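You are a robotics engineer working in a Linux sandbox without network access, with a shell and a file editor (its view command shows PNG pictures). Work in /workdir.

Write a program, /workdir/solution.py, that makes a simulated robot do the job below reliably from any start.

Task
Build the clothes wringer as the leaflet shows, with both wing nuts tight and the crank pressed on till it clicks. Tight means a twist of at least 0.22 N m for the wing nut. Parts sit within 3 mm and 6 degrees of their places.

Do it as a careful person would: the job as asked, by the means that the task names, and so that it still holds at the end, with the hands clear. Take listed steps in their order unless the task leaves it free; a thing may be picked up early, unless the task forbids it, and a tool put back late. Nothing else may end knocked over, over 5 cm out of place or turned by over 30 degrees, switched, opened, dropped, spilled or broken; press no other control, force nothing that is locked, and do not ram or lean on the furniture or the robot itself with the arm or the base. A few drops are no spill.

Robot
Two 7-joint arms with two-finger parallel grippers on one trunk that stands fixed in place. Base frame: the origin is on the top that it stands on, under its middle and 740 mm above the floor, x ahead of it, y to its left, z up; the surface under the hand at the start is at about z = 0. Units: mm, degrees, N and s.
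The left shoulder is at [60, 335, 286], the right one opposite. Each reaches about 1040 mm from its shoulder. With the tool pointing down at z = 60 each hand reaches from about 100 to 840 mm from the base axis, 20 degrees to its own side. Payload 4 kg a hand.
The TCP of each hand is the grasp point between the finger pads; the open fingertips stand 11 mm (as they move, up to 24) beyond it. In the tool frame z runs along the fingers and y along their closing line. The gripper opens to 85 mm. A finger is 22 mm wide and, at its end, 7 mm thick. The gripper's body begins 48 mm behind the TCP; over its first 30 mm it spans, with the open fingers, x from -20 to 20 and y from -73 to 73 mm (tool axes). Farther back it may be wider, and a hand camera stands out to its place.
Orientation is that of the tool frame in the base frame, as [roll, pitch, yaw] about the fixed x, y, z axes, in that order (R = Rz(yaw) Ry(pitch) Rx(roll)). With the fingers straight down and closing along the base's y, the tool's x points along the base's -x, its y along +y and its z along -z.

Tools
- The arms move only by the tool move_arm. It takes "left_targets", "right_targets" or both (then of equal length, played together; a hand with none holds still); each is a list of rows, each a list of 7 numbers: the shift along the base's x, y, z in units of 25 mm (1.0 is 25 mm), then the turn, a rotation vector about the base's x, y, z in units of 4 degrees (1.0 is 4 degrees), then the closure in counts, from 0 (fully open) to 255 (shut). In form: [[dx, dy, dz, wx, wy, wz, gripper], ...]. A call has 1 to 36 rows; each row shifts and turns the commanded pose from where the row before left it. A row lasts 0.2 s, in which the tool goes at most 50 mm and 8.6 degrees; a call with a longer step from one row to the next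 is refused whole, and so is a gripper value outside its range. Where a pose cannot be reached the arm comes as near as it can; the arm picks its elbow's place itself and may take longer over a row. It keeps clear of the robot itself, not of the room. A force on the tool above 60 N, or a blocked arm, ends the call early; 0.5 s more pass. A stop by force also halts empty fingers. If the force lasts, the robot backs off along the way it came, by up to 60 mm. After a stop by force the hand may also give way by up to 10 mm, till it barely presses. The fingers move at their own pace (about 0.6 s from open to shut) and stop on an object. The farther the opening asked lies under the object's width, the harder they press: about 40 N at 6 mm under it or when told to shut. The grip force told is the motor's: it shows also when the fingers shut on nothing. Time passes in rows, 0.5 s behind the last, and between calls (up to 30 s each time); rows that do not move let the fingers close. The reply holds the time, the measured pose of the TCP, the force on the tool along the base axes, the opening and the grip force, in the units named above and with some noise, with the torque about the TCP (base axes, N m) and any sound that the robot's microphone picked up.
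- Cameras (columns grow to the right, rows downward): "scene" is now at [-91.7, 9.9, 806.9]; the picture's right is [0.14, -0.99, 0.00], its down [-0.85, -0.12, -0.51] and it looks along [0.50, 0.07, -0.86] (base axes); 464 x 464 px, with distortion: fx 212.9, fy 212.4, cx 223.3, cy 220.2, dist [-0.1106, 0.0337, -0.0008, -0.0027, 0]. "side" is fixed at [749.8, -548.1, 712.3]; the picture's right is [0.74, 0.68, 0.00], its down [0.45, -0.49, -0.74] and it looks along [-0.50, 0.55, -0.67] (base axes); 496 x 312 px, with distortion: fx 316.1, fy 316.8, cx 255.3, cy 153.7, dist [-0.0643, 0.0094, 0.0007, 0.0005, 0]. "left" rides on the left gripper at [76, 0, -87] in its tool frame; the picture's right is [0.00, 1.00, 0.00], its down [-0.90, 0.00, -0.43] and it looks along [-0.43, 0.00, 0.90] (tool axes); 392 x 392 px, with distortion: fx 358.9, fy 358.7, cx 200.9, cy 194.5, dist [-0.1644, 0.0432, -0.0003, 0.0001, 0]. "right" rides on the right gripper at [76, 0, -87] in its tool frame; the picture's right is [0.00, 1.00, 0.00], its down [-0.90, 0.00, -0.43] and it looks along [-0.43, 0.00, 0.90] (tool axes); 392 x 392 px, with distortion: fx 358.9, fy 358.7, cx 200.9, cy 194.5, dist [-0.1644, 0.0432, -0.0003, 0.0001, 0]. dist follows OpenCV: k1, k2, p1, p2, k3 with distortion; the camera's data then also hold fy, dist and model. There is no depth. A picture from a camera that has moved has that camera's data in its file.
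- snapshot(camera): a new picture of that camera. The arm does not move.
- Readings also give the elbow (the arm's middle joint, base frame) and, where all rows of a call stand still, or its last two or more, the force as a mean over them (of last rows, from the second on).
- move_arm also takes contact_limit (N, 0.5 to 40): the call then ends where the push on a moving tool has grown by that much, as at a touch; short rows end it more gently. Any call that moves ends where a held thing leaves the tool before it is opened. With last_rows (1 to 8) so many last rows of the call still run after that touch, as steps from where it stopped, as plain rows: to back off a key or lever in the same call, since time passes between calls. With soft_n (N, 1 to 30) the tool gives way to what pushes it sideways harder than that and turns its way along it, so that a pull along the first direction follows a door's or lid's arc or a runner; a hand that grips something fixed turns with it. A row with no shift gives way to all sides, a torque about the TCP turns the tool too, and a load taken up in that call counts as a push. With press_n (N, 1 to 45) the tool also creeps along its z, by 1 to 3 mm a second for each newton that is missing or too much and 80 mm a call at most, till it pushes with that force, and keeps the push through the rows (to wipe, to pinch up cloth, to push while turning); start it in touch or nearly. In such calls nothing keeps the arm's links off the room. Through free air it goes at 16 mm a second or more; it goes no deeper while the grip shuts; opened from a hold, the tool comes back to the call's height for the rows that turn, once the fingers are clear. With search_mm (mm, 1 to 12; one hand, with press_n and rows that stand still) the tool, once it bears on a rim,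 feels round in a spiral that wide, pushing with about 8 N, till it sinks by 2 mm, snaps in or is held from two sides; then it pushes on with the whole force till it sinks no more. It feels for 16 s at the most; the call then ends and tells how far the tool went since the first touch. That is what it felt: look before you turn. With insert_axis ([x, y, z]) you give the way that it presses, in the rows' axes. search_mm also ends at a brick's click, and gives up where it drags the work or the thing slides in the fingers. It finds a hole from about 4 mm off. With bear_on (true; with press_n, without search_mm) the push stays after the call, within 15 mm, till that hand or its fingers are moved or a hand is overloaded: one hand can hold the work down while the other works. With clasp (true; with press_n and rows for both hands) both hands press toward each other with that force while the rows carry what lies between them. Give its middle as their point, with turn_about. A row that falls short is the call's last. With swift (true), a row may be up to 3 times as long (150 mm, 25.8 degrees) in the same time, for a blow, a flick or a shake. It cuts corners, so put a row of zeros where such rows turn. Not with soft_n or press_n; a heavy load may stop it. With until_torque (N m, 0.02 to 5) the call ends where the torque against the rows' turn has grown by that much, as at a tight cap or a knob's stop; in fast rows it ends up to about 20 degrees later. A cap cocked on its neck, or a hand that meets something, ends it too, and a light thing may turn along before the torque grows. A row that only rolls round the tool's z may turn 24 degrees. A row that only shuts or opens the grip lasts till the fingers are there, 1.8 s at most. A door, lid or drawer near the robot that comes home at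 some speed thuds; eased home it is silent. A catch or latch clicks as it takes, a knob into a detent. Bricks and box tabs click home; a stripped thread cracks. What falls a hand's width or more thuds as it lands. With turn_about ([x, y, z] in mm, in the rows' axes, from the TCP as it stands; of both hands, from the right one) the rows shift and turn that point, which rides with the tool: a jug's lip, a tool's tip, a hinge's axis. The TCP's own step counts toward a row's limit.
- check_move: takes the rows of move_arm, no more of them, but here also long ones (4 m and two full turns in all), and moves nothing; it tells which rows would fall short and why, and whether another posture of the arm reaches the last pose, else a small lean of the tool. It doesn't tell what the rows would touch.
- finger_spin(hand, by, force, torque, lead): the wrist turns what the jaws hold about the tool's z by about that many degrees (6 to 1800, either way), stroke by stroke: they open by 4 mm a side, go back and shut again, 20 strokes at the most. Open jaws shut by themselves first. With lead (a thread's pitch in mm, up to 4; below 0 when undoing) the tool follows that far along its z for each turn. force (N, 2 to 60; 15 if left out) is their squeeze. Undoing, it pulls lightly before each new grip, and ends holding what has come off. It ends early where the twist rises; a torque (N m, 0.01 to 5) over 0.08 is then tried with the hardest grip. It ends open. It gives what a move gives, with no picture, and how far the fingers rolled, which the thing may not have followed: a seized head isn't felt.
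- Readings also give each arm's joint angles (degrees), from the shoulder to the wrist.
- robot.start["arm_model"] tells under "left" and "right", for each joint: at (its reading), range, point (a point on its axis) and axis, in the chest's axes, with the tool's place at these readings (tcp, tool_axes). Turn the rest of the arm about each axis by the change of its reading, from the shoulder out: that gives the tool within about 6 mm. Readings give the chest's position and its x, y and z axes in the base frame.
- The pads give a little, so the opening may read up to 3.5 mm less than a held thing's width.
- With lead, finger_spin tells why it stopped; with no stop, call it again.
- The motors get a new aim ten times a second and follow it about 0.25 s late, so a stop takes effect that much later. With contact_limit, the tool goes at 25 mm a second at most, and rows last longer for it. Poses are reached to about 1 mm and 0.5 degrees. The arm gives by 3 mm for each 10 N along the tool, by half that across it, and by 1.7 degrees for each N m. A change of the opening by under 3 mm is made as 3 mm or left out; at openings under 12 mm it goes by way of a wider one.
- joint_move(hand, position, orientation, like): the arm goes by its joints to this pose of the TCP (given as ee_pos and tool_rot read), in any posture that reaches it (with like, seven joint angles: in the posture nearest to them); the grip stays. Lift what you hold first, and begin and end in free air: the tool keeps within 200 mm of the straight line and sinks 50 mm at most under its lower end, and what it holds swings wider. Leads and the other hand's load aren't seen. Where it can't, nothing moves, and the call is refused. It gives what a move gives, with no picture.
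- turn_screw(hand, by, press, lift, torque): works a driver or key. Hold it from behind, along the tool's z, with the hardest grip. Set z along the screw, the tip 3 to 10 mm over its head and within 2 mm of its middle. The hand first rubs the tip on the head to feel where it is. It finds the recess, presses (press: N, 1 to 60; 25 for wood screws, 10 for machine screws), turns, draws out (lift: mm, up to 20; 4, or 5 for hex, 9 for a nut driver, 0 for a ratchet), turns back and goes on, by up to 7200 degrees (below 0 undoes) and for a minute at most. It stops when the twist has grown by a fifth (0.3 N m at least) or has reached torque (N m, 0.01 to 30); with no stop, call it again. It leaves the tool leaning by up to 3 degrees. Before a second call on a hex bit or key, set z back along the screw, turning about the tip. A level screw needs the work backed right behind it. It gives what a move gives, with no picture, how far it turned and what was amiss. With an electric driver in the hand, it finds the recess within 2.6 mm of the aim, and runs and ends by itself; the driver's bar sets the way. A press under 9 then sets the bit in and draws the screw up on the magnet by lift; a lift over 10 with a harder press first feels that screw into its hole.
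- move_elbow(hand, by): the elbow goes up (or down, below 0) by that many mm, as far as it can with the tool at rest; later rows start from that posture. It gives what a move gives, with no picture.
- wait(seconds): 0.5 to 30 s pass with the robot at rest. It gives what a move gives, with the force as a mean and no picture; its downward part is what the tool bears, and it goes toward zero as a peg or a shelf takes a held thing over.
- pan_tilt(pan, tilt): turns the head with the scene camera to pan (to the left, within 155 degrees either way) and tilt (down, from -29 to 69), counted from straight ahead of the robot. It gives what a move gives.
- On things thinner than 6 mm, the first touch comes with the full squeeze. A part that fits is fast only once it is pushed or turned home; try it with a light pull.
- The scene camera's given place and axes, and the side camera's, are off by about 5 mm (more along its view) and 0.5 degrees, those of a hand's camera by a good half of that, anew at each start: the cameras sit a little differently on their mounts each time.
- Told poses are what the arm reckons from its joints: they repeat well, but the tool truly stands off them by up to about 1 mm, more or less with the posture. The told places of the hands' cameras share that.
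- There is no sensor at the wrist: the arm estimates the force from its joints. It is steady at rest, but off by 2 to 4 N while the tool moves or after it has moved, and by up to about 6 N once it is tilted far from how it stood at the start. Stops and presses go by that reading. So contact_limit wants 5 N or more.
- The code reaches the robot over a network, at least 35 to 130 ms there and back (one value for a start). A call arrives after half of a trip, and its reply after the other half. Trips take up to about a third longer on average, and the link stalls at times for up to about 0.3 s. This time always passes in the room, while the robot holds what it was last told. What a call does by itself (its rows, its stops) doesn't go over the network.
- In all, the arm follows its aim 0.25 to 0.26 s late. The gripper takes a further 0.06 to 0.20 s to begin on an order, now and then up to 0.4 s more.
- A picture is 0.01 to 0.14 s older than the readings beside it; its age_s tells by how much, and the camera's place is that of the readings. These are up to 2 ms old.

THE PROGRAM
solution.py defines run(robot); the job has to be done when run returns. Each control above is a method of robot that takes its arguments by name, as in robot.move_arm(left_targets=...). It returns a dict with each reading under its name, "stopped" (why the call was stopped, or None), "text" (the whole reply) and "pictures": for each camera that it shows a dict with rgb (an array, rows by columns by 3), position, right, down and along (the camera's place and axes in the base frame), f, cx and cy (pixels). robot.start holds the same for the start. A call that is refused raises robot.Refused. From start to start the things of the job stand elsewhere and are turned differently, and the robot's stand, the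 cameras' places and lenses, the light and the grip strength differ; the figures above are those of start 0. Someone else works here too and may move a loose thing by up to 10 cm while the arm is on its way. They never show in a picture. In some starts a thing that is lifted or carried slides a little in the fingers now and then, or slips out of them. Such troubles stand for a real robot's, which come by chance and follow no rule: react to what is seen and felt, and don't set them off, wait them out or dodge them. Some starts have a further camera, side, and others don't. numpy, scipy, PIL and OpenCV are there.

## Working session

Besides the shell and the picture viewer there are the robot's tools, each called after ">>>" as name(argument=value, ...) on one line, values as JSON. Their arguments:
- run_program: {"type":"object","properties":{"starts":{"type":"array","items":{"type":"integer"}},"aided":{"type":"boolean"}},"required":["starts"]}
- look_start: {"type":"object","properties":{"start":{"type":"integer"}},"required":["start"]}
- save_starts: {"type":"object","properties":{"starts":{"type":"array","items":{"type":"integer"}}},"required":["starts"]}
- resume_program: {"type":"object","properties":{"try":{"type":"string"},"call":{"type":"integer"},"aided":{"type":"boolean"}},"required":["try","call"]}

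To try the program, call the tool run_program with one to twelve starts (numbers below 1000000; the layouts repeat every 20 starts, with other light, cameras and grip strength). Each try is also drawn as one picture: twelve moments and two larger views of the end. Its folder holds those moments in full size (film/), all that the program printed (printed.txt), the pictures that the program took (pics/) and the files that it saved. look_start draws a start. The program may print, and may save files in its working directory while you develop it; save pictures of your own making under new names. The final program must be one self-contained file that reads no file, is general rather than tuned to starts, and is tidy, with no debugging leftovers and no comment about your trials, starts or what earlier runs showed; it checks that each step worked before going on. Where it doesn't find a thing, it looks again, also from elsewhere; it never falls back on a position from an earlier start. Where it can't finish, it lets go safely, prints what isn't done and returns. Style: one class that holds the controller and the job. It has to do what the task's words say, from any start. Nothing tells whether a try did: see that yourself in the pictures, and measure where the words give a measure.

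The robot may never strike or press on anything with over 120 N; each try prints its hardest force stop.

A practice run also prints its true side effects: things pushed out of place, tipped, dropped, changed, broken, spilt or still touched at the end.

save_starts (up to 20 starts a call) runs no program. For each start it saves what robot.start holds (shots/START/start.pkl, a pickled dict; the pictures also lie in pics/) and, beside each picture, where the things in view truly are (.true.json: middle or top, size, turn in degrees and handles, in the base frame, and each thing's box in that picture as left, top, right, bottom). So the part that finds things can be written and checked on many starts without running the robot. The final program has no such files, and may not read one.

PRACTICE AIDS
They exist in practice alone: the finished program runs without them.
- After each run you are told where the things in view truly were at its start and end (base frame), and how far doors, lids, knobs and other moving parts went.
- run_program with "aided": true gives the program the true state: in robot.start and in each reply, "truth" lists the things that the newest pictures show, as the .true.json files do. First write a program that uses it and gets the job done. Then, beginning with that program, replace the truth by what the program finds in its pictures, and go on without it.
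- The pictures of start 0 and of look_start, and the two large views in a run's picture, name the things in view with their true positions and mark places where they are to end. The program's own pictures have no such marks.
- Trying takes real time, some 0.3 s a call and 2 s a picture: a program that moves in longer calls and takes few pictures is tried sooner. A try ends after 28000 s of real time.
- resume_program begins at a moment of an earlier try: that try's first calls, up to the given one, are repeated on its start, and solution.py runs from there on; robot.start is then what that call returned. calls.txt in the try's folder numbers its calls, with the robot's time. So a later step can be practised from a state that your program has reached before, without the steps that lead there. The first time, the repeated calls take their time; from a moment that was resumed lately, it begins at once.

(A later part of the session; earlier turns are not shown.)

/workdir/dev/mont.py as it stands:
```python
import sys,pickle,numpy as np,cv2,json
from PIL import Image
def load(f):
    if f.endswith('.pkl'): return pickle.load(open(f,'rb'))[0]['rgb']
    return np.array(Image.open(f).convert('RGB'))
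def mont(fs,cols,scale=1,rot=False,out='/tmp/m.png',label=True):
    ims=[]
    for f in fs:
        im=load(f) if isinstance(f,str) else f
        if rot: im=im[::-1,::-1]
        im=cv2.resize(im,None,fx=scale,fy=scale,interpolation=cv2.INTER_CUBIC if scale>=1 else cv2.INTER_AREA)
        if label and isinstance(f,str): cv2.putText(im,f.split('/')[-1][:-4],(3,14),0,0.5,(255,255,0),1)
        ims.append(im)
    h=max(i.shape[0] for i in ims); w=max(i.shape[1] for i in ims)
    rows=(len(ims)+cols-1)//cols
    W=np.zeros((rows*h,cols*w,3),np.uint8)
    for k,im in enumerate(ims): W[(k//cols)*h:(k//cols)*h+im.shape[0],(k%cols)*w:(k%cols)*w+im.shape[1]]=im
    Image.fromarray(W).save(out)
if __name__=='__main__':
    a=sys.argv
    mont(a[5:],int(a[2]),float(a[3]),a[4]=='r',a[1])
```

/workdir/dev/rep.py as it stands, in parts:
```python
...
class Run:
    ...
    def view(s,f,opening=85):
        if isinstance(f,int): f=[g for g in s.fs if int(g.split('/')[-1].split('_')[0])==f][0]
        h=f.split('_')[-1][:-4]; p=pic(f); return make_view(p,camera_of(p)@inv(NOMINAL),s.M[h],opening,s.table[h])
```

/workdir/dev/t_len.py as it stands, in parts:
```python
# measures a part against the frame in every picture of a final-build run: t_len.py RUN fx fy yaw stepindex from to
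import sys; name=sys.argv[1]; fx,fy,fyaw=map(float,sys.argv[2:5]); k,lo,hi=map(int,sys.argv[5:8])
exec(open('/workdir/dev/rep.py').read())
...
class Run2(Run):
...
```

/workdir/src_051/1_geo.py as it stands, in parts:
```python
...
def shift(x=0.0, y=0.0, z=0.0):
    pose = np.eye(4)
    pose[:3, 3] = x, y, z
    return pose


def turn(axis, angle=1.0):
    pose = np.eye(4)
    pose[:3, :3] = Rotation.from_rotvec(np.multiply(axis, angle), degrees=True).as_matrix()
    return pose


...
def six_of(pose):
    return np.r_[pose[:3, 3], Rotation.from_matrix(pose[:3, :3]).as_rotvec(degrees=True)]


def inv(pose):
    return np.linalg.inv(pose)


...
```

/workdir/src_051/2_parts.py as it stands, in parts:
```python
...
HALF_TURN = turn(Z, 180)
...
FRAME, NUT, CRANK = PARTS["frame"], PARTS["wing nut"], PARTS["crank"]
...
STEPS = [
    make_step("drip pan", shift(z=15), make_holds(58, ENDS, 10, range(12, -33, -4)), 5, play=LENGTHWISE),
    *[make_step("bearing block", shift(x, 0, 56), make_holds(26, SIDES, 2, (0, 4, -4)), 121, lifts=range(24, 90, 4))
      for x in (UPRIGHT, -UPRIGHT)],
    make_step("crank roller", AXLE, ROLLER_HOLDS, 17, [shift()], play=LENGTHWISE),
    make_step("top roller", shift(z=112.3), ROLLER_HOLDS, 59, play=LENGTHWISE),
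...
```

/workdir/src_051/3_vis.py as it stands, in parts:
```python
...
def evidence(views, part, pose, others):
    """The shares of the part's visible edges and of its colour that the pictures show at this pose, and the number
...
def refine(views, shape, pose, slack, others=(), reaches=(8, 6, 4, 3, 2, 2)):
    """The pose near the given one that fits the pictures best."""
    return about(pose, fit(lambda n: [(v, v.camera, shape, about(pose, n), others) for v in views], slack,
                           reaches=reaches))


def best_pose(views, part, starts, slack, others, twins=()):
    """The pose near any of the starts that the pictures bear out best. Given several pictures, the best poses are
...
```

>>> run_program(starts=[700,702,704,706,709,711,712,713,714,715,716,717])

```text
start 700: the program ran to its end; ended at 2021 s after 952 calls; force stops 0; side effects: none; picture: runs/051_start700/film.png
truly, at the start (base frame, mm): wringer frame middle [385.0, 101.0, 101.0], turned -4.0 degrees; drip pan middle [280.0, 293.0, 15.0], turned 0.0 degrees; bearing block middle [187.0, -205.0, 15.0], turned -90.0 degrees; pressure block middle [311.0, -205.0, 18.0], turned -90.0 degrees; bearing block middle [249.0, -205.0, 15.0], turned -90.0 degrees; pressure block middle [358.0, -180.0, 18.0], turned 85.0 degrees; crank roller middle [280.0, 441.0, 24.0], turned -90.0 degrees; top roller middle [265.0, 371.0, 24.0], turned -90.0 degrees; leaf spring middle [280.0, -269.0, 13.0], turned 0.0 degrees; top bar middle [280.0, -351.0, 12.0], turned 0.0 degrees; wing nut middle [177.0, 160.0, 16.0], turned 0.0 degrees; wing nut middle [177.0, 88.0, 16.0], turned 0.0 degrees; wringer crank middle [178.0, -9.0, 17.0], turned 0.0 degrees; wringer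 leaflet middle [535.0, -220.0, 133.0], turned -90.0 degrees; wringer tray middle [280.0, -285.0, 7.0], turned -90.0 degrees; roller tray middle [280.0, 365.0, 7.0], turned -90.0 degrees
truly, at the end (base frame, mm): wringer frame middle [385.0, 101.0, 101.0], turned -4.0 degrees; drip pan middle [385.0, 101.0, 26.0], turned 175.0 degrees; bearing block middle [291.0, 108.0, 56.0], turned -4.0 degrees; pressure block middle [291.0, 108.0, 132.0], turned 176.0 degrees; bearing block middle [479.0, 94.0, 56.0], turned -4.0 degrees; pressure block middle [481.0, 95.0, 132.0], turned 176.0 degrees; crank roller middle [403.0, 101.0, 73.0], turned -94.0 degrees; top roller middle [385.0, 102.0, 112.0], turned 86.0 degrees; leaf spring middle [386.0, 102.0, 154.0], turned -4.0 degrees; top bar middle [385.0, 101.0, 174.0], turned 176.0 degrees; wing nut middle [289.0, 90.0, 193.0], turned -73.0 degrees; wing nut middle [481.0, 113.0, 193.0], turned 12.0 degrees; wringer crank middle [548.0, 90.0, 49.0], turned -95.0 degrees; roller tray middle [280.0, 365.0, 7.0], turned -90.0 degrees; wringer tray middle [280.0, -285.0, 7.0], turned -90.0 degrees
The wringer is built.

start 702: the program ran to its end; ended at 1963 s after 935 calls; force stops 0; side effects: none; picture: runs/051_start702/film.png
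truly, at the start (base frame, mm): wringer frame middle [393.0, 77.0, 101.0], turned -78.0 degrees; drip pan middle [330.0, 293.0, 15.0], turned 0.0 degrees; bearing block middle [237.0, -205.0, 15.0], turned -90.0 degrees; pressure block middle [361.0, -205.0, 18.0], turned -90.0 degrees; bearing block middle [299.0, -205.0, 15.0], turned -90.0 degrees; pressure block middle [440.0, -225.0, 18.0], turned -166.0 degrees; crank roller middle [330.0, 441.0, 24.0], turned -90.0 degrees; top roller middle [315.0, 371.0, 24.0], turned -90.0 degrees; leaf spring middle [330.0, -269.0, 13.0], turned 0.0 degrees; top bar middle [330.0, -351.0, 12.0], turned 0.0 degrees; wing nut middle [238.0, 158.0, 16.0], turned -2.0 degrees; wing nut middle [236.0, 86.0, 16.0], turned -2.0 degrees; wringer crank middle [234.0, -11.0, 17.0], turned -2.0 degrees; wringer leaflet middle [590.0, -222.0, 133.0], turned -91.0 degrees; wringer tray middle [330.0, -285.0, 7.0], turned -90.0 degrees; roller tray middle [330.0, 365.0, 7.0], turned -90.0 degrees
truly, at the end (base frame, mm): wringer frame middle [393.0, 77.0, 101.0], turned -78.0 degrees; drip pan middle [394.0, 76.0, 26.0], turned 102.0 degrees; bearing block middle [413.0, -15.0, 56.0], turned -78.0 degrees; pressure block middle [374.0, 171.0, 132.0], turned 102.0 degrees; bearing block middle [374.0, 170.0, 56.0], turned 102.0 degrees; pressure block middle [413.0, -15.0, 132.0], turned 102.0 degrees; crank roller middle [389.0, 95.0, 73.0], turned 11.0 degrees; top roller middle [393.0, 78.0, 112.0], turned -168.0 degrees; leaf spring middle [393.0, 78.0, 155.0], turned 102.0 degrees; top bar middle [393.0, 78.0, 174.0], turned 102.0 degrees; wing nut middle [430.0, -12.0, 193.0], turned -79.0 degrees; wing nut middle [356.0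, 166.0, 193.0], turned 33.0 degrees; wringer crank middle [360.0, 237.0, 49.0], turned -171.0 degrees; roller tray middle [330.0, 366.0, 7.0], turned -90.0 degrees; wringer tray middle [330.0, -285.0, 7.0], turned -90.0 degrees
The wringer is built.

start 704: the program ran to its end; ended at 2114 s after 1038 calls; force stops 0; side effects: none; picture: runs/051_start704/film.png
truly, at the start (base frame, mm): wringer frame middle [343.0, -82.0, 101.0], turned -96.0 degrees; drip pan middle [280.0, 193.0, 15.0], turned 0.0 degrees; bearing block middle [187.0, -305.0, 15.0], turned -90.0 degrees; pressure block middle [299.0, -320.0, 18.0], turned 2.0 degrees; bearing block middle [249.0, -305.0, 15.0], turned -90.0 degrees; pressure block middle [352.0, -318.0, 18.0], turned -114.0 degrees; crank roller middle [280.0, 341.0, 24.0], turned -90.0 degrees; top roller middle [265.0, 271.0, 24.0], turned -90.0 degrees; leaf spring middle [280.0, -369.0, 13.0], turned 0.0 degrees; top bar middle [280.0, -451.0, 12.0], turned 0.0 degrees; wing nut middle [203.0, 44.0, 16.0], turned -2.0 degrees; wing nut middle [222.0, -27.0, 13.0], turned 126.0 degrees; wringer crank middle [197.0, -125.0, 17.0], turned -3.0 degrees; wringer leaflet middle [545.0, -289.0, 133.0], turned -90.0 degrees; wringer tray middle [280.0, -385.0, 7.0], turned -90.0 degrees
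truly, at the end (base frame, mm): wringer frame middle [343.0, -82.0, 101.0], turned -96.0 degrees; drip pan middle [343.0, -82.0, 26.0], turned 84.0 degrees; bearing block middle [333.0, -175.0, 56.0], turned 84.0 degrees; pressure block middle [333.0, -175.0, 132.0], turned 84.0 degrees; bearing block middle [354.0, 13.0, 56.0], turned -96.0 degrees; pressure block middle [354.0, 13.0, 132.0], turned -96.0 degrees; crank roller middle [345.0, -64.0, 73.0], turned -7.0 degrees; top roller middle [342.0, -82.0, 112.0], turned -7.0 degrees; leaf spring middle [343.0, -81.0, 154.0], turned 84.0 degrees; top bar middle [342.0, -81.0, 174.0], turned 83.0 degrees; wing nut middle [336.0, 15.0, 193.0], turned 15.0 degrees; wing nut middle [350.0, -178.0, 193.0], turned 87.0 degrees; wringer crank middle [362.0, 80.0, 49.0], turned 173.0 degrees; wringer tray middle [280.0, -385.0, 7.0], turned -90.0 degrees; wringer leaflet middle [545.0, -289.0, 133.0], turned -90.0 degrees; roller tray middle [280.0, 266.0, 7.0], turned -90.0 degrees
The wringer is built.

start 706: the program ran to its end; ended at 2035 s after 952 calls; force stops 0; side effects: none; picture: runs/051_start706/film.png
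truly, at the start (base frame, mm): wringer frame middle [327.0, 52.0, 101.0], turned -85.0 degrees; drip pan middle [280.0, 293.0, 15.0], turned 0.0 degrees; bearing block middle [187.0, -205.0, 15.0], turned -90.0 degrees; pressure block middle [311.0, -205.0, 18.0], turned -90.0 degrees; bearing block middle [249.0, -205.0, 15.0], turned -90.0 degrees; pressure block middle [391.0, -182.0, 18.0], turned 16.0 degrees; crank roller middle [280.0, 441.0, 24.0], turned -90.0 degrees; top roller middle [265.0, 371.0, 24.0], turned -90.0 degrees; leaf spring middle [280.0, -269.0, 13.0], turned 0.0 degrees; top bar middle [280.0, -351.0, 12.0], turned 0.0 degrees; wing nut middle [177.0, 160.0, 16.0], turned 0.0 degrees; wing nut middle [195.0, 50.0, 13.0], turned 174.0 degrees; wringer crank middle [178.0, -9.0, 17.0], turned 0.0 degrees; wringer leaflet middle [538.0, -219.0, 133.0], turned -92.0 degrees; wringer tray middle [280.0, -285.0, 7.0], turned -90.0 degrees; roller tray middle [280.0, 365.0, 7.0], turned -90.0 degrees
truly, at the end (base frame, mm): wringer frame middle [327.0, 52.0, 101.0], turned -85.0 degrees; drip pan middle [327.0, 53.0, 26.0], turned 94.0 degrees; bearing block middle [319.0, 146.0, 56.0], turned -85.0 degrees; pressure block middle [319.0, 146.0, 132.0], turned 95.0 degrees; bearing block middle [334.0, -43.0, 56.0], turned -85.0 degrees; pressure block middle [334.0, -43.0, 132.0], turned -85.0 degrees; crank roller middle [329.0, 34.0, 73.0], turned -175.0 degrees; top roller middle [327.0, 51.0, 113.0], turned 5.0 degrees; leaf spring middle [326.0, 52.0, 155.0], turned -86.0 degrees; top bar middle [327.0, 52.0, 174.0], turned 94.0 degrees; wing nut middle [352.0, -41.0, 193.0], turned -76.0 degrees; wing nut middle [301.0, 145.0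, 193.0], turned -158.0 degrees; wringer crank middle [340.0, -111.0, 49.0], turned -176.0 degrees; roller tray middle [280.0, 365.0, 7.0], turned -90.0 degrees; wringer tray middle [280.0, -285.0, 7.0], turned -90.0 degrees
The wringer is built.

start 709: the program ran to its end; ended at 2343 s after 1072 calls; force stops 0; side effects: none; picture: runs/051_start709/film.png
truly, at the start (base frame, mm): wringer frame middle [319.0, -60.0, 101.0], turned -80.0 degrees; drip pan middle [280.0, 193.0, 15.0], turned 0.0 degrees; bearing block middle [187.0, -305.0, 15.0], turned -90.0 degrees; pressure block middle [320.0, -296.0, 18.0], turned 89.0 degrees; bearing block middle [249.0, -305.0, 15.0], turned -90.0 degrees; pressure block middle [391.0, -325.0, 18.0], turned -2.0 degrees; crank roller middle [280.0, 341.0, 24.0], turned -90.0 degrees; top roller middle [265.0, 271.0, 24.0], turned -90.0 degrees; leaf spring middle [280.0, -369.0, 13.0], turned 0.0 degrees; top bar middle [280.0, -451.0, 12.0], turned 0.0 degrees; wing nut middle [177.0, 60.0, 16.0], turned 0.0 degrees; wing nut middle [144.0, -47.0, 13.0], turned 177.0 degrees; wringer crank middle [178.0, -109.0, 17.0], turned 0.0 degrees; wringer leaflet middle [541.0, -304.0, 133.0], turned -91.0 degrees; wringer tray middle [280.0, -385.0, 7.0], turned -90.0 degrees
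truly, at the end (base frame, mm): wringer frame middle [319.0, -60.0, 101.0], turned -81.0 degrees; drip pan middle [319.0, -60.0, 26.0], turned 100.0 degrees; bearing block middle [303.0, 34.0, 56.0], turned -81.0 degrees; pressure block middle [304.0, 33.0, 132.0], turned 99.0 degrees; bearing block middle [334.0, -154.0, 56.0], turned 99.0 degrees; pressure block middle [335.0, -154.0, 132.0], turned -81.0 degrees; crank roller middle [321.0, -78.0, 73.0], turned -171.0 degrees; top roller middle [319.0, -60.0, 112.0], turned 9.0 degrees; leaf spring middle [319.0, -60.0, 154.0], turned 100.0 degrees; top bar middle [320.0, -60.0, 174.0], turned 99.0 degrees; wing nut middle [352.0, -151.0, 193.0], turned -102.0 degrees; wing nut middle [285.0, 31.0, 193.0], turned 125.0 degrees; wringer crank middle [347.0, -221.0, 49.0], turned 9.0 degrees; wringer tray middle [280.0, -385.0, 7.0], turned -90.0 degrees; wringer leaflet middle [541.0, -304.0, 133.0], turned -91.0 degrees; roller tray middle [280.0, 265.0, 7.0], turned -90.0 degrees
crank: it does not turn down
The wringer is built.

start 711: the program ran to its end; ended at 2043 s after 955 calls; force stops 0; side effects: none; picture: runs/051_start711/film.png
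truly, at the start (base frame, mm): wringer frame middle [336.0, -50.0, 101.0], turned -90.0 degrees; drip pan middle [280.0, 193.0, 15.0], turned 0.0 degrees; bearing block middle [187.0, -305.0, 15.0], turned -90.0 degrees; pressure block middle [311.0, -305.0, 18.0], turned -90.0 degrees; bearing block middle [249.0, -305.0, 15.0], turned -90.0 degrees; pressure block middle [399.0, -318.0, 18.0], turned 98.0 degrees; crank roller middle [280.0, 341.0, 24.0], turned -90.0 degrees; top roller middle [265.0, 271.0, 24.0], turned -90.0 degrees; leaf spring middle [280.0, -369.0, 13.0], turned 0.0 degrees; top bar middle [280.0, -451.0, 12.0], turned 0.0 degrees; wing nut middle [177.0, 60.0, 16.0], turned 0.0 degrees; wing nut middle [207.0, -34.0, 13.0], turned -73.0 degrees; wringer crank middle [178.0, -109.0, 17.0], turned 0.0 degrees; wringer leaflet middle [538.0, -347.0, 133.0], turned -90.0 degrees; wringer tray middle [280.0, -385.0, 7.0], turned -90.0 degrees
truly, at the end (base frame, mm): wringer frame middle [336.0, -50.0, 101.0], turned -90.0 degrees; drip pan middle [336.0, -50.0, 26.0], turned 91.0 degrees; bearing block middle [338.0, -145.0, 56.0], turned 90.0 degrees; pressure block middle [337.0, -144.0, 132.0], turned 90.0 degrees; bearing block middle [336.0, 45.0, 56.0], turned -90.0 degrees; pressure block middle [336.0, 45.0, 133.0], turned -90.0 degrees; crank roller middle [336.0, -32.0, 73.0], turned 0.0 degrees; top roller middle [336.0, -50.0, 113.0], turned 0.0 degrees; leaf spring middle [337.0, -50.0, 155.0], turned 90.0 degrees; top bar middle [337.0, -51.0, 174.0], turned 90.0 degrees; wing nut middle [318.0, 45.0, 193.0], turned 6.0 degrees; wing nut middle [355.0, -145.0, 193.0], turned -69.0 degrees; wringer crank middle [336.0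, 113.0, 50.0], turned 157.0 degrees; wringer tray middle [280.0, -385.0, 7.0], turned -90.0 degrees; wringer leaflet middle [538.0, -347.0, 133.0], turned -90.0 degrees; roller tray middle [280.0, 265.0, 7.0], turned -90.0 degrees
The wringer is built.

start 712: the program ran to its end; ended at 1926 s after 943 calls; force stops 0; side effects: none; picture: runs/051_start712/film.png
truly, at the start (base frame, mm): wringer frame middle [424.0, 120.0, 101.0], turned -167.0 degrees; drip pan middle [330.0, 293.0, 15.0], turned 0.0 degrees; bearing block middle [237.0, -205.0, 15.0], turned -90.0 degrees; pressure block middle [361.0, -205.0, 18.0], turned -90.0 degrees; bearing block middle [303.0, -186.0, 15.0], turned -154.0 degrees; pressure block middle [423.0, -205.0, 18.0], turned -90.0 degrees; crank roller middle [330.0, 441.0, 24.0], turned -90.0 degrees; top roller middle [315.0, 371.0, 24.0], turned -90.0 degrees; leaf spring middle [330.0, -269.0, 13.0], turned 0.0 degrees; top bar middle [330.0, -351.0, 12.0], turned 0.0 degrees; wing nut middle [227.0, 160.0, 16.0], turned 0.0 degrees; wing nut middle [203.0, 85.0, 13.0], turned -162.0 degrees; wringer crank middle [228.0, -9.0, 17.0], turned 0.0 degrees; wringer leaflet middle [589.0, -205.0, 133.0], turned -91.0 degrees; roller tray middle [330.0, 365.0, 7.0], turned -90.0 degrees; wringer tray middle [330.0, -285.0, 7.0], turned -90.0 degrees
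truly, at the end (base frame, mm): wringer frame middle [424.0, 120.0, 101.0], turned -167.0 degrees; drip pan middle [424.0, 120.0, 26.0], turned -167.0 degrees; bearing block middle [332.0, 98.0, 56.0], turned -167.0 degrees; pressure block middle [517.0, 141.0, 132.0], turned 13.0 degrees; bearing block middle [516.0, 141.0, 56.0], turned 13.0 degrees; pressure block middle [332.0, 98.0, 132.0], turned -167.0 degrees; crank roller middle [441.0, 124.0, 73.0], turned -77.0 degrees; top roller middle [423.0, 120.0, 112.0], turned -77.0 degrees; leaf spring middle [424.0, 120.0, 154.0], turned 14.0 degrees; top bar middle [423.0, 119.0, 174.0], turned -167.0 degrees; wing nut middle [512.0, 159.0, 193.0], turned -47.0 degrees; wing nut middle [336.0, 80.0, 193.0], turned -174.0 degrees; wringer crank middle [582.0, 157.0, 49.0], turned 103.0 degrees; roller tray middle [330.0, 365.0, 7.0], turned -90.0 degrees; wringer tray middle [330.0, -285.0, 7.0], turned -90.0 degrees
The wringer is built.

start 713: the program ran to its end; ended at 1979 s after 940 calls; force stops 0; side effects: none; picture: runs/051_start713/film.png
truly, at the start (base frame, mm): wringer frame middle [397.0, 105.0, 101.0], turned -100.0 degrees; drip pan middle [330.0, 343.0, 15.0], turned 0.0 degrees; bearing block middle [237.0, -155.0, 15.0], turned -90.0 degrees; pressure block middle [361.0, -155.0, 18.0], turned -90.0 degrees; bearing block middle [299.0, -155.0, 15.0], turned -90.0 degrees; pressure block middle [423.0, -155.0, 18.0], turned -90.0 degrees; crank roller middle [330.0, 491.0, 24.0], turned -90.0 degrees; top roller middle [315.0, 421.0, 24.0], turned -90.0 degrees; leaf spring middle [330.0, -219.0, 13.0], turned 0.0 degrees; top bar middle [330.0, -301.0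, 12.0], turned 0.0 degrees; wing nut middle [244.0, 197.0, 16.0], turned -2.0 degrees; wing nut middle [267.0, 116.0, 13.0], turned -145.0 degrees; wringer crank middle [238.0, 28.0, 17.0], turned -3.0 degrees; wringer leaflet middle [586.0, -172.0, 133.0], turned -89.0 degrees; wringer tray middle [330.0, -235.0, 7.0], turned -90.0 degrees; roller tray middle [330.0, 415.0, 7.0], turned -90.0 degrees
truly, at the end (base frame, mm): wringer frame middle [397.0, 105.0, 101.0], turned -100.0 degrees; drip pan middle [396.0, 104.0, 26.0], turned 80.0 degrees; bearing block middle [412.0, 199.0, 56.0], turned 80.0 degrees; pressure block middle [380.0, 11.0, 132.0], turned -100.0 degrees; bearing block middle [380.0, 12.0, 56.0], turned -100.0 degrees; pressure block middle [413.0, 198.0, 132.0], turned 80.0 degrees; crank roller middle [394.0, 88.0, 73.0], turned 170.0 degrees; top roller middle [397.0, 106.0, 112.0], turned -10.0 degrees; leaf spring middle [397.0, 105.0, 155.0], turned -100.0 degrees; top bar middle [396.0, 106.0, 174.0], turned 80.0 degrees; wing nut middle [398.0, 8.0, 193.0], turned -76.0 degrees; wing nut middle [395.0, 202.0, 193.0], turned 41.0 degrees; wringer crank middle [368.0, -55.0, 49.0], turned -9.0 degrees; roller tray middle [330.0, 415.0, 7.0], turned -90.0 degrees
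The wringer is built.

start 714: the program ran to its end; ended at 2031 s after 975 calls; force stops 0; side effects: none; picture: runs/051_start714/film.png
truly, at the start (base frame, mm): wringer frame middle [396.0, 21.0, 101.0], turned -94.0 degrees; drip pan middle [330.0, 243.0, 15.0], turned 0.0 degrees; bearing block middle [237.0, -255.0, 15.0], turned -90.0 degrees; pressure block middle [361.0, -255.0, 18.0], turned -90.0 degrees; bearing block middle [299.0, -255.0, 15.0], turned -90.0 degrees; pressure block middle [450.0, -240.0, 18.0], turned 170.0 degrees; crank roller middle [330.0, 391.0, 24.0], turned -90.0 degrees; top roller middle [315.0, 321.0, 24.0], turned -90.0 degrees; leaf spring middle [330.0, -319.0, 13.0], turned 0.0 degrees; top bar middle [330.0, -401.0, 12.0], turned 0.0 degrees; wing nut middle [227.0, 110.0, 16.0], turned 0.0 degrees; wing nut middle [227.0, 38.0, 16.0], turned 0.0 degrees; wringer crank middle [228.0, -59.0, 17.0], turned 0.0 degrees; wringer leaflet middle [591.0, -283.0, 133.0], turned -92.0 degrees; crank tray middle [227.0, 10.0, 8.0], turned -90.0 degrees; wringer tray middle [330.0, -335.0, 7.0], turned -90.0 degrees
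truly, at the end (base frame, mm): wringer frame middle [395.0, 21.0, 101.0], turned -94.0 degrees; drip pan middle [397.0, 20.0, 26.0], turned 86.0 degrees; bearing block middle [389.0, -73.0, 56.0], turned -94.0 degrees; pressure block middle [389.0, -73.0, 132.0], turned 86.0 degrees; bearing block middle [403.0, 115.0, 56.0], turned -94.0 degrees; pressure block middle [403.0, 116.0, 132.0], turned -94.0 degrees; crank roller middle [396.0, 39.0, 73.0], turned -5.0 degrees; top roller middle [395.0, 22.0, 112.0], turned -4.0 degrees; leaf spring middle [396.0, 21.0, 154.0], turned 86.0 degrees; top bar middle [396.0, 21.0, 174.0], turned 86.0 degrees; wing nut middle [406.0, -75.0, 193.0], turned -91.0 degrees; wing nut middle [385.0, 117.0, 193.0], turned 13.0 degrees; wringer crank middle [408.0, 184.0, 49.0], turned 12.0 degrees; wringer tray middle [330.0, -335.0, 7.0], turned -90.0 degrees; roller tray middle [330.0, 315.0, 7.0], turned -90.0 degrees
bearing block: it slipped out of the fingers
The wringer is built.

start 715: the program ran to its end; ended at 2423 s after 1111 calls; force stops 0; side effects: none; picture: runs/051_start715/film.png
truly, at the start (base frame, mm): wringer frame middle [389.0, 2.0, 101.0], turned 95.0 degrees; drip pan middle [330.0, 243.0, 15.0], turned 0.0 degrees; bearing block middle [237.0, -255.0, 15.0], turned -90.0 degrees; pressure block middle [361.0, -255.0, 18.0], turned -90.0 degrees; bearing block middle [299.0, -255.0, 15.0], turned -90.0 degrees; pressure block middle [436.0, -261.0, 18.0], turned -57.0 degrees; crank roller middle [330.0, 391.0, 24.0], turned -90.0 degrees; top roller middle [315.0, 321.0, 24.0], turned -90.0 degrees; leaf spring middle [330.0, -319.0, 13.0], turned 0.0 degrees; top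 bar middle [330.0, -401.0, 12.0], turned 0.0 degrees; wing nut middle [238.0, 108.0, 16.0], turned 1.0 degrees; wing nut middle [261.0, 25.0, 13.0], turned 128.0 degrees; wringer crank middle [241.0, -61.0, 17.0], turned 1.0 degrees; wringer leaflet middle [588.0, -284.0, 133.0], turned -90.0 degrees; wringer tray middle [330.0, -335.0, 7.0], turned -90.0 degrees; roller tray middle [330.0, 315.0, 7.0], turned -90.0 degrees
truly, at the end (base frame, mm): wringer frame middle [389.0, 2.0, 101.0], turned 95.0 degrees; drip pan middle [389.0, 2.0, 26.0], turned 95.0 degrees; bearing block middle [397.0, -93.0, 56.0], turned 95.0 degrees; pressure block middle [397.0, -92.0, 132.0], turned 95.0 degrees; bearing block middle [382.0, 96.0, 56.0], turned -85.0 degrees; pressure block middle [382.0, 97.0, 133.0], turned 95.0 degrees; crank roller middle [388.0, 19.0, 73.0], turned 4.0 degrees; top roller middle [388.0, 1.0, 112.0], turned 5.0 degrees; leaf spring middle [390.0, 2.0, 155.0], turned 95.0 degrees; top bar middle [389.0, 2.0, 174.0], turned 95.0 degrees; wing nut middle [363.0, 95.0, 193.0], turned -68.0 degrees; wing nut middle [414.0, -92.0, 193.0], turned -162.0 degrees; wringer crank middle [377.0, 164.0, 50.0], turned 157.0 degrees; wringer tray middle [330.0, -335.0, 7.0], turned -90.0 degrees; roller tray middle [330.0, 315.0, 7.0], turned -90.0 degrees
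drip pan: it is no longer where it was
wing nut: it slipped out of the fingers
wing nut: it slipped out of the fingers
The wringer is built.

start 716: the program ran to its end; ended at 2315 s after 1102 calls; force stops 0; side effects: none; picture: runs/051_start716/film.png
truly, at the start (base frame, mm): wringer frame middle [361.0, -64.0, 101.0], turned -94.0 degrees; drip pan middle [330.0, 193.0, 15.0], turned 0.0 degrees; bearing block middle [237.0, -305.0, 15.0], turned -90.0 degrees; pressure block middle [361.0, -305.0, 18.0], turned -90.0 degrees; bearing block middle [299.0, -305.0, 15.0], turned -90.0 degrees; pressure block middle [405.0, -320.0, 18.0], turned 51.0 degrees; crank roller middle [330.0, 341.0, 24.0], turned -90.0 degrees; top roller middle [315.0, 271.0, 24.0], turned -90.0 degrees; leaf spring middle [330.0, -369.0, 13.0], turned 0.0 degrees; top bar middle [330.0, -451.0, 12.0], turned 0.0 degrees; wing nut middle [227.0, 60.0, 16.0], turned 0.0 degrees; wing nut middle [165.0, -6.0, 9.0], turned 51.0 degrees; wringer crank middle [228.0, -109.0, 17.0], turned 0.0 degrees; wringer leaflet middle [585.0, -320.0, 133.0], turned -90.0 degrees; wringer tray middle [330.0, -385.0, 7.0], turned -90.0 degrees; roller tray middle [330.0, 265.0, 7.0], turned -90.0 degrees
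truly, at the end (base frame, mm): wringer frame middle [361.0, -64.0, 101.0], turned -94.0 degrees; drip pan middle [362.0, -63.0, 26.0], turned 85.0 degrees; bearing block middle [369.0, 31.0, 56.0], turned -94.0 degrees; pressure block middle [354.0, -158.0, 132.0], turned 86.0 degrees; bearing block middle [354.0, -158.0, 56.0], turned 86.0 degrees; pressure block middle [368.0, 32.0, 132.0], turned 85.0 degrees; crank roller middle [362.0, -45.0, 73.0], turned -4.0 degrees; top roller middle [360.0, -63.0, 112.0], turned -4.0 degrees; leaf spring middle [362.0, -63.0, 154.0], turned 86.0 degrees; top bar middle [362.0, -64.0, 174.0], turned 86.0 degrees; wing nut middle [350.0, 32.0, 193.0], turned 12.0 degrees; wing nut middle [372.0, -160.0, 193.0], turned 88.0 degrees; wringer crank middle [373.0, 100.0, 49.0], turned -6.0 degrees; wringer tray middle [330.0, -385.0, 7.0], turned -90.0 degrees; roller tray middle [330.0, 266.0, 7.0], turned -90.0 degrees; wringer leaflet middle [585.0, -320.0, 133.0], turned -90.0 degrees
drip pan: it slipped out of the fingers
bearing block: it is no longer where it was
bearing block: it is not to be seen
The wringer is built.

start 717: the program ran to its end; ended at 2412 s after 1107 calls; force stops 0; side effects: none; picture: runs/051_start717/film.png
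truly, at the start (base frame, mm): wringer frame middle [368.0, -40.0, 101.0], turned -85.0 degrees; drip pan middle [330.0, 193.0, 15.0], turned 0.0 degrees; bearing block middle [238.0, -304.0, 15.0], turned -91.0 degrees; pressure block middle [362.0, -306.0, 18.0], turned -91.0 degrees; bearing block middle [302.0, -323.0, 15.0], turned 23.0 degrees; pressure block middle [405.0, -286.0, 18.0], turned 25.0 degrees; crank roller middle [330.0, 341.0, 24.0], turned -90.0 degrees; top roller middle [315.0, 271.0, 24.0], turned -90.0 degrees; leaf spring middle [331.0, -369.0, 13.0], turned -1.0 degrees; top bar middle [330.0, -451.0, 12.0], turned -1.0 degrees; wing nut middle [227.0, 60.0, 16.0], turned 0.0 degrees; wing nut middle [198.0, -14.0, 13.0], turned -83.0 degrees; wringer crank middle [228.0, -109.0, 17.0], turned 0.0 degrees; wringer leaflet middle [590.0, -308.0, 133.0], turned -90.0 degrees; wringer tray middle [330.0, -385.0, 7.0], turned -91.0 degrees; crank tray middle [227.0, -40.0, 8.0], turned -90.0 degrees
truly, at the end (base frame, mm): wringer frame middle [368.0, -40.0, 101.0], turned -85.0 degrees; drip pan middle [369.0, -40.0, 26.0], turned 95.0 degrees; bearing block middle [377.0, -135.0, 56.0], turned -85.0 degrees; pressure block middle [359.0, 55.0, 133.0], turned -85.0 degrees; bearing block middle [360.0, 54.0, 56.0], turned 95.0 degrees; pressure block middle [377.0, -134.0, 132.0], turned 95.0 degrees; crank roller middle [365.0, -23.0, 73.0], turned 5.0 degrees; top roller middle [367.0, -41.0, 112.0], turned 5.0 degrees; leaf spring middle [368.0, -41.0, 155.0], turned 95.0 degrees; top bar middle [368.0, -39.0, 174.0], turned 95.0 degrees; wing nut middle [341.0, 53.0, 193.0], turned 1.0 degrees; wing nut middle [394.0, -133.0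, 193.0], turned -78.0 degrees; wringer crank middle [352.0, 122.0, 50.0], turned 36.0 degrees; wringer tray middle [330.0, -385.0, 7.0], turned -91.0 degrees; roller tray middle [330.0, 265.0, 7.0], turned -90.0 degrees; wringer leaflet middle [590.0, -308.0, 133.0], turned -90.0 degrees
drip pan: it slipped out of the fingers
bearing block: it is no longer where it was
The wringer is built.
```

```bash
cd /workdir; md5sum solution.py src_051/final.py; cat > dev/e051.txt <<'E'
700: 385 101 -4; 385 101 26 175; 291 108 56 -4; 291 108 132 176; 479 94 56 -4; 481 95 132 176; 403 101 73 -94; 385 102 112 86; 386 102 154 -4; 385 101 174 176; 289 90 193 -73; 481 113 193 12; 548 90 49 -95
702: 393 77 -78; 394 76 26 102; 413 -15 56 -78; 374 171 132 102; 374 170 56 102; 413 -15 132 102; 389 95 73 11; 393 78 112 -168; 393 78 155 102; 393 78 174 102; 430 -12 193 -79; 356 166 193 33; 360 237 49 -171
704: 343 -82 -96; 343 -82 26 84; 333 -175 56 84; 333 -175 132 84; 354 13 56 -96; 354 13 132 -96; 345 -64 73 -7; 342 -82 112 -7; 343 -81 154 84; 342 -81 174 83; 336 15 193 15; 350 -178 193 87; 362 80 49 173
706: 327 52 -85; 327 53 26 94; 319 146 56 -85; 319 146 132 95; 334 -43 56 -85; 334 -43 132 -85; 329 34 73 -175; 327 51 113 5; 326 52 155 -86; 327 52 174 94; 352 -41 193 -76; 301 145 193 -158; 340 -111 49 -176
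709: 319 -60 -81; 319 -60 26 100; 303 34 56 -81; 304 33 132 99; 334 -154 56 99; 335 -154 132 -81; 321 -78 73 -171; 319 -60 112 9; 319 -60 154 100; 320 -60 174 99; 352 -151 193 -102; 285 31 193 125; 347 -221 49 9
711: 336 -50 -90; 336 -50 26 91; 338 -145 56 90; 337 -144 132 90; 336 45 56 -90; 336 45 133 -90; 336 -32 73 0; 336 -50 113 0; 337 -50 155 90; 337 -51 174 90; 318 45 193 6; 355 -145 193 -69; 336 113 50 157
712: 424 120 -167; 424 120 26 -167; 332 98 56 -167; 517 141 132 13; 516 141 56 13; 332 98 132 -167; 441 124 73 -77; 423 120 112 -77; 424 120 154 14; 423 119 174 -167; 512 159 193 -47; 336 80 193 -174; 582 157 49 103
713: 397 105 -100; 396 104 26 80; 412 199 56 80; 380 11 132 -100; 380 12 56 -100; 413 198 132 80; 394 88 73 170; 397 106 112 -10; 397 105 155 -100; 396 106 174 80; 398 8 193 -76; 395 202 193 41; 368 -55 49 -9
714: 395 21 -94; 397 20 26 86; 389 -73 56 -94; 389 -73 132 86; 403 115 56 -94; 403 116 132 -94; 396 39 73 -5; 395 22 112 -4; 396 21 154 86; 396 21 174 86; 406 -75 193 -91; 385 117 193 13; 408 184 49 12
715: 389 2 95; 389 2 26 95; 397 -93 56 95; 397 -92 132 95; 382 96 56 -85; 382 97 133 95; 388 19 73 4; 388 1 112 5; 390 2 155 95; 389 2 174 95; 363 95 193 -68; 414 -92 193 -162; 377 164 50 157
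716: 361 -64 -94; 362 -63 26 85; 369 31 56 -94; 354 -158 132 86; 354 -158 56 86; 368 32 132 85; 362 -45 73 -4; 360 -63 112 -4; 362 -63 154 86; 362 -64 174 86; 350 32 193 12; 372 -160 193 88; 373 100 49 -6
717: 368 -40 -85; 369 -40 26 95; 377 -135 56 -85; 359 55 133 -85; 360 54 56 95; 377 -134 132 95; 365 -23 73 5; 367 -41 112 5; 368 -41 155 95; 368 -39 174 95; 341 53 193 1; 394 -133 193 -78; 352 122 50 36
E
python3 dev/judge.py dev/e051.txt; ls runs/051_start711 runs/051_start711/film; ls runs/051_start711/pics | tail -8
```

```text
8b01108cf67ec33d2adfb29bf698fec0  solution.py
8b01108cf67ec33d2adfb29bf698fec0  src_051/final.py
700 worst spring 1.3 | crank [ 0.2 -0.2  0. ] croll [-0.   0.9  0. ] troll [-0.   0.7 -0.5] pan [ 0.  -0.3  0. ] crank yaw -1
702 worst pan 1.4 | crank [ 0.2 -0.5  0. ] croll [0.4 0.2 0. ] troll [ 1.  -0.2 -0.5] pan [-1.2 -0.8  0. ] crank yaw -3
704 worst bear 1.4 | crank [-0.4 -0.3  0. ] croll [-0.2  0.   0. ] troll [-0.4  1.  -0.5] pan [-0.3 -0.   0. ] crank yaw 0
706 worst troll 1.2 | crank [0.3 0.2 0. ] croll [0.1 0.9 0. ] troll [1.  0.3 0.5] pan [-1.   0.4  0. ] crank yaw -1
709 worst crank 1.5 | crank [0.3 1.4 0. ] croll [ 0.1 -0.7  0. ] troll [ 0.1  0.3 -0.5] pan [0.1 0.3 0. ] crank yaw 0
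711 worst bar 1.2 | crank [-0.2 -0.5  1. ] croll [0.  0.2 0. ] troll [0.  0.3 0.5] pan [0.  0.3 0. ] crank yaw -23
712 worst bar 1.2 | crank [-0.8 -0.4  0. ] croll [-0.5  0.3  0. ] troll [-0.9  0.6 -0.5] pan [0.1 0.3 0. ] crank yaw 0
713 worst pan 1.2 | crank [-0.7 -0.9  0. ] croll [-0.8  0.3  0. ] troll [-1.   0.2 -0.5] pan [ 1.1 -0.5  0. ] crank yaw 1
714 worst pan 1.9 | crank [0.3 0.1 0. ] croll [-0.   0.7  0. ] troll [ 1.   0.4 -0.5] pan [-0.9 -1.7  0. ] crank yaw 16
715 worst crank 1.6 | crank [-0.5 -1.2  1. ] croll [-0.7 -0.7  0. ] troll [-0.6  0.7 -0.5] pan [ 0.3 -0.4  0. ] crank yaw -28
716 worst troll 1.5 | crank [1.2 0.  0. ] croll [1.  0.4 0. ] troll [ 0.9  1.1 -0.5] pan [ 1.1 -0.9  0. ] crank yaw -2
717 worst crank 1.5 | crank [-0.4  1.   1. ] croll [-0.8  1.1  0. ] troll [-0.9  0.8 -0.5] pan [-0.1 -1.3  0. ] crank yaw 31
runs/051_start711:
calls.txt
film
film.png
pics
printed.txt
solution.py

runs/051_start711/film:
00_0s.png
01_45s.png
02_82s.png
03_190s.png
04_307s.png
05_496s.png
06_682s.png
07_937s.png
08_1163s.png
09_1439s.png
10_1687s.png
11_2043s.png
955_right.json
955_right.png
974_right.json
974_right.png
979_right.json
979_right.png
984_right.json
984_right.png
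```

View /workdir/runs/051_start717/film.png

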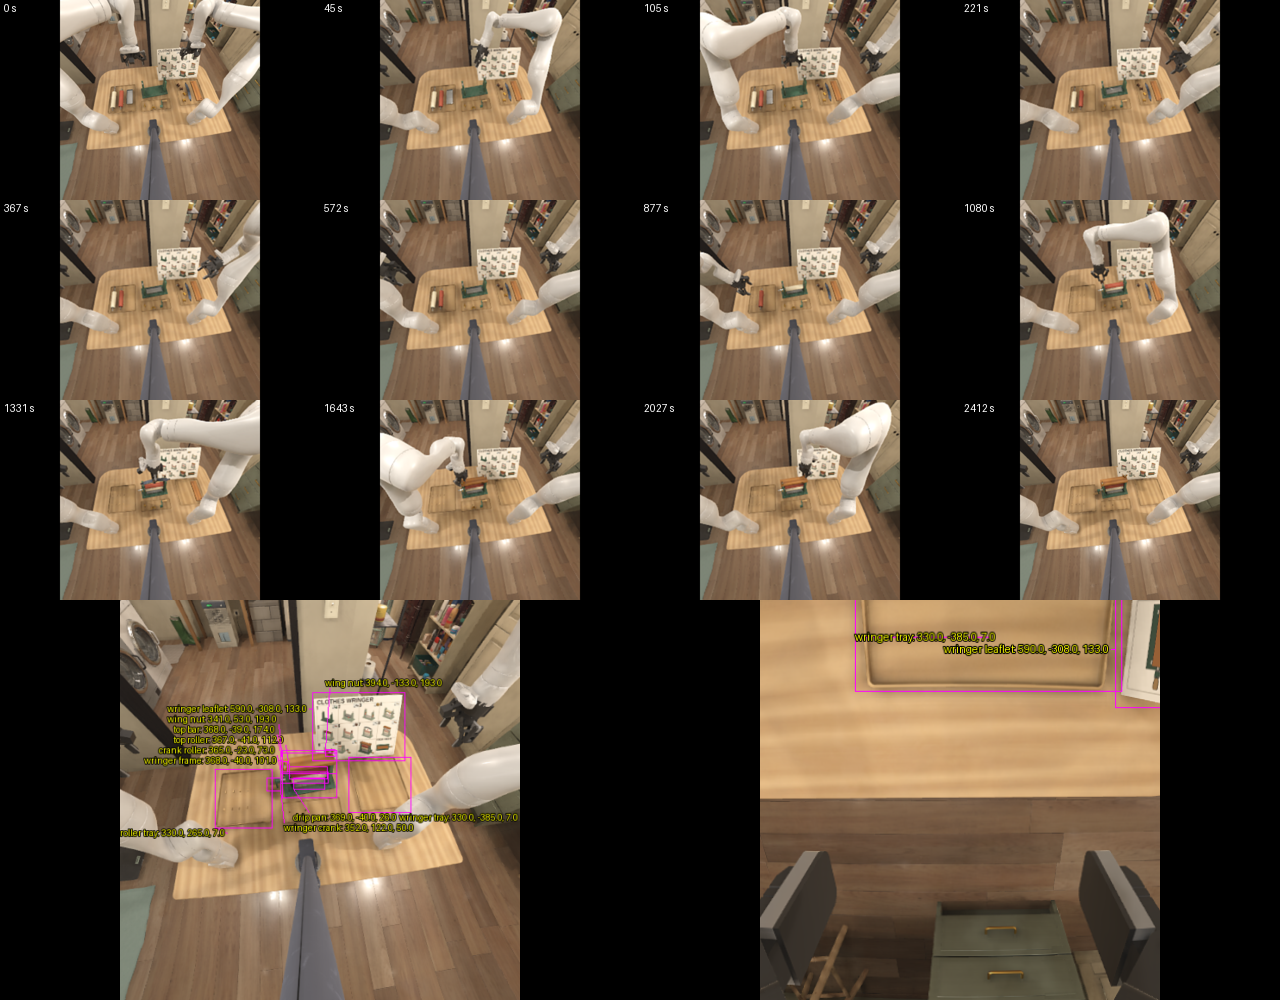

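```bash
cd /workdir && fs=""; for s in 711 714 715 717; do fs="$fs $(ls runs/051_start$s/pics/*.png | awk -F/ '{split($NF,a,"_"); print a[1]+0, $0}' | sort -n | tail -3 | cut -d' ' -f2 | tr '\n' ' ')"; done; python3 dev/mont.py pics/end051.png 3 1 n $fs; ls -la pics/end051.png
cat > dev/t_crank51.py <<'P'
# the crank against the frame in the last three pictures of a final-build run
import sys
exec(open('/workdir/dev/t_len.py').read().split('R=Run2')[0].replace("import sys; name=sys.argv[1]; fx,fy,fyaw=map(float,sys.argv[2:5]); k,lo,hi=map(int,sys.argv[5:8])",""))
for line in open('dev/e051.txt'):
    s,rest=line.split(':'); rows=[list(map(float,r.split())) for r in rest.split(';')]
    if s not in sys.argv[1:]: continue
    fx,fy,yaw=rows[0]; F=shift(fx,fy,0)@turn(Z,yaw)
    if (np.array(rows[-1][:2])-[fx,fy])@F[:2,0]<0: F=F@HALF_TURN
    R=Run2('051_start'+s,F); vs=[R.view(f) for f in R.fs[-3:]]; h=R.fs[-1].split('_')[-1][:-4]; st=STEPS[-1]
    o=[(t.part,R.F0[h]@t.seat) for t in STEPS[:-1]]
    G=refine(vs,FRAME,R.F0[h],[1.5,1.5,.7,.1,.1,.3],o); o=[(FRAME,G)]+[(t.part,G@t.seat) for t in STEPS[:-1]]
    p=best_pose(vs,CRANK,np.array([G@st.seat@turn(X,a) for a in (-8,0,8)]),(2.5,1.5,1,6,6,6),o)
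    print(s,six_of(inv(G@st.seat)@p),np.round(evidence(vs,CRANK,p,o)[:2]*100),flush=True)
P
OMP_NUM_THREADS=1 timeout 500 python3 dev/t_crank51.py 700 702 704 706 709 711 712 713 714 715 716 717
```

```text
-rw-r--r-- 1 agent agent 2174283 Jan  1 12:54 pics/end051.png
700 [-0.3  0.3 -1.4 -1.1 -0.4  0.3] [78. 91.]
702 [ 0.3 -0.7 -1.1  1.8 -0.2 -0.9] [79. 92.]
704 [-0.8 -1.2 -0.4  2.4 -0.7 -0.9] [82. 92.]
706 [-0.6  0.7  0.9 -2.5 -0.4  0.5] [84. 94.]
709 [-0.2 -0.6 -0.7  5.3 -0.5  0.4] [80. 93.]
711 [-0.3 -1.   1.7  1.7 -0.8 -1.4] [83. 92.]
712 [-0.7 -0.9 -1.4  2.4 -0.3 -0.7] [76. 92.]
713 [-1.1 -0.9  1.   0.2 -0.2  0.2] [82. 93.]
714 [-0.3  0.7 -1.   1.2 -0.4 -2.1] [76. 93.]
715 [-0.5 -0.9 -0.2  0.4 -0.5 -0.5] [83. 89.]
716 [ 0.8  0.2  1.2  0.3  0.1 -0.2] [87. 93.]
717 [-0.5  0.8  1.6 -0.9 -0.6  0.2] [79. 92.]
```

View /workdir/pics/end051.png

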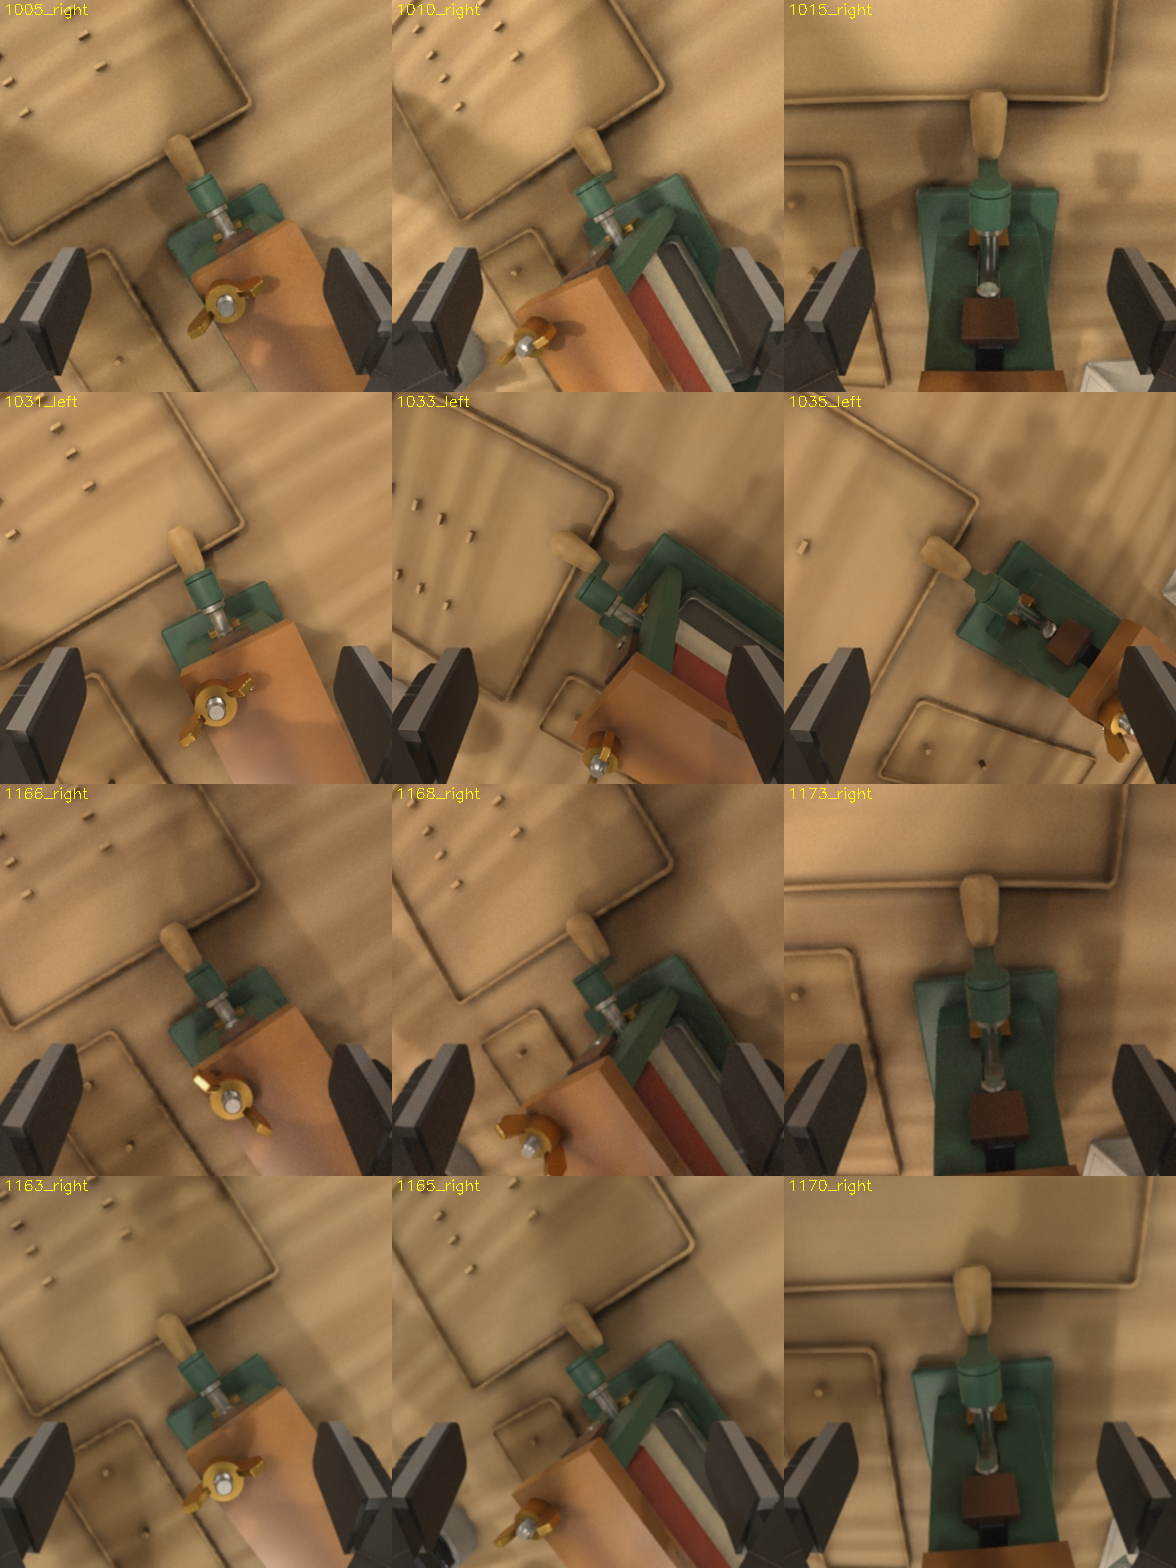

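```bash
cd /workdir && cmp solution.py runs/051_start717/solution.py && echo "same file as was tried"; grep -n "^class \|^def run\|^import\|^from\|print(" solution.py; grep -n -i "open(\|pickle\|truth\|imwrite\|DEV\|debug\|trial" solution.py
```

```text
same file as was tried
2:from contextlib import suppress
3:from functools import cache
4:from itertools import product, takewhile
5:from types import SimpleNamespace
7:import cv2
8:import numpy as np
9:from scipy.spatial import ConvexHull
10:from scipy.spatial.transform import Rotation
902:class Wringer:
1702:                print(f"{name}: {trouble}")
1721:            print("The wringer is built.")
1723:            print("Not done:", ", ".join(step.name for step in self.todo))
1731:def run(robot):
```

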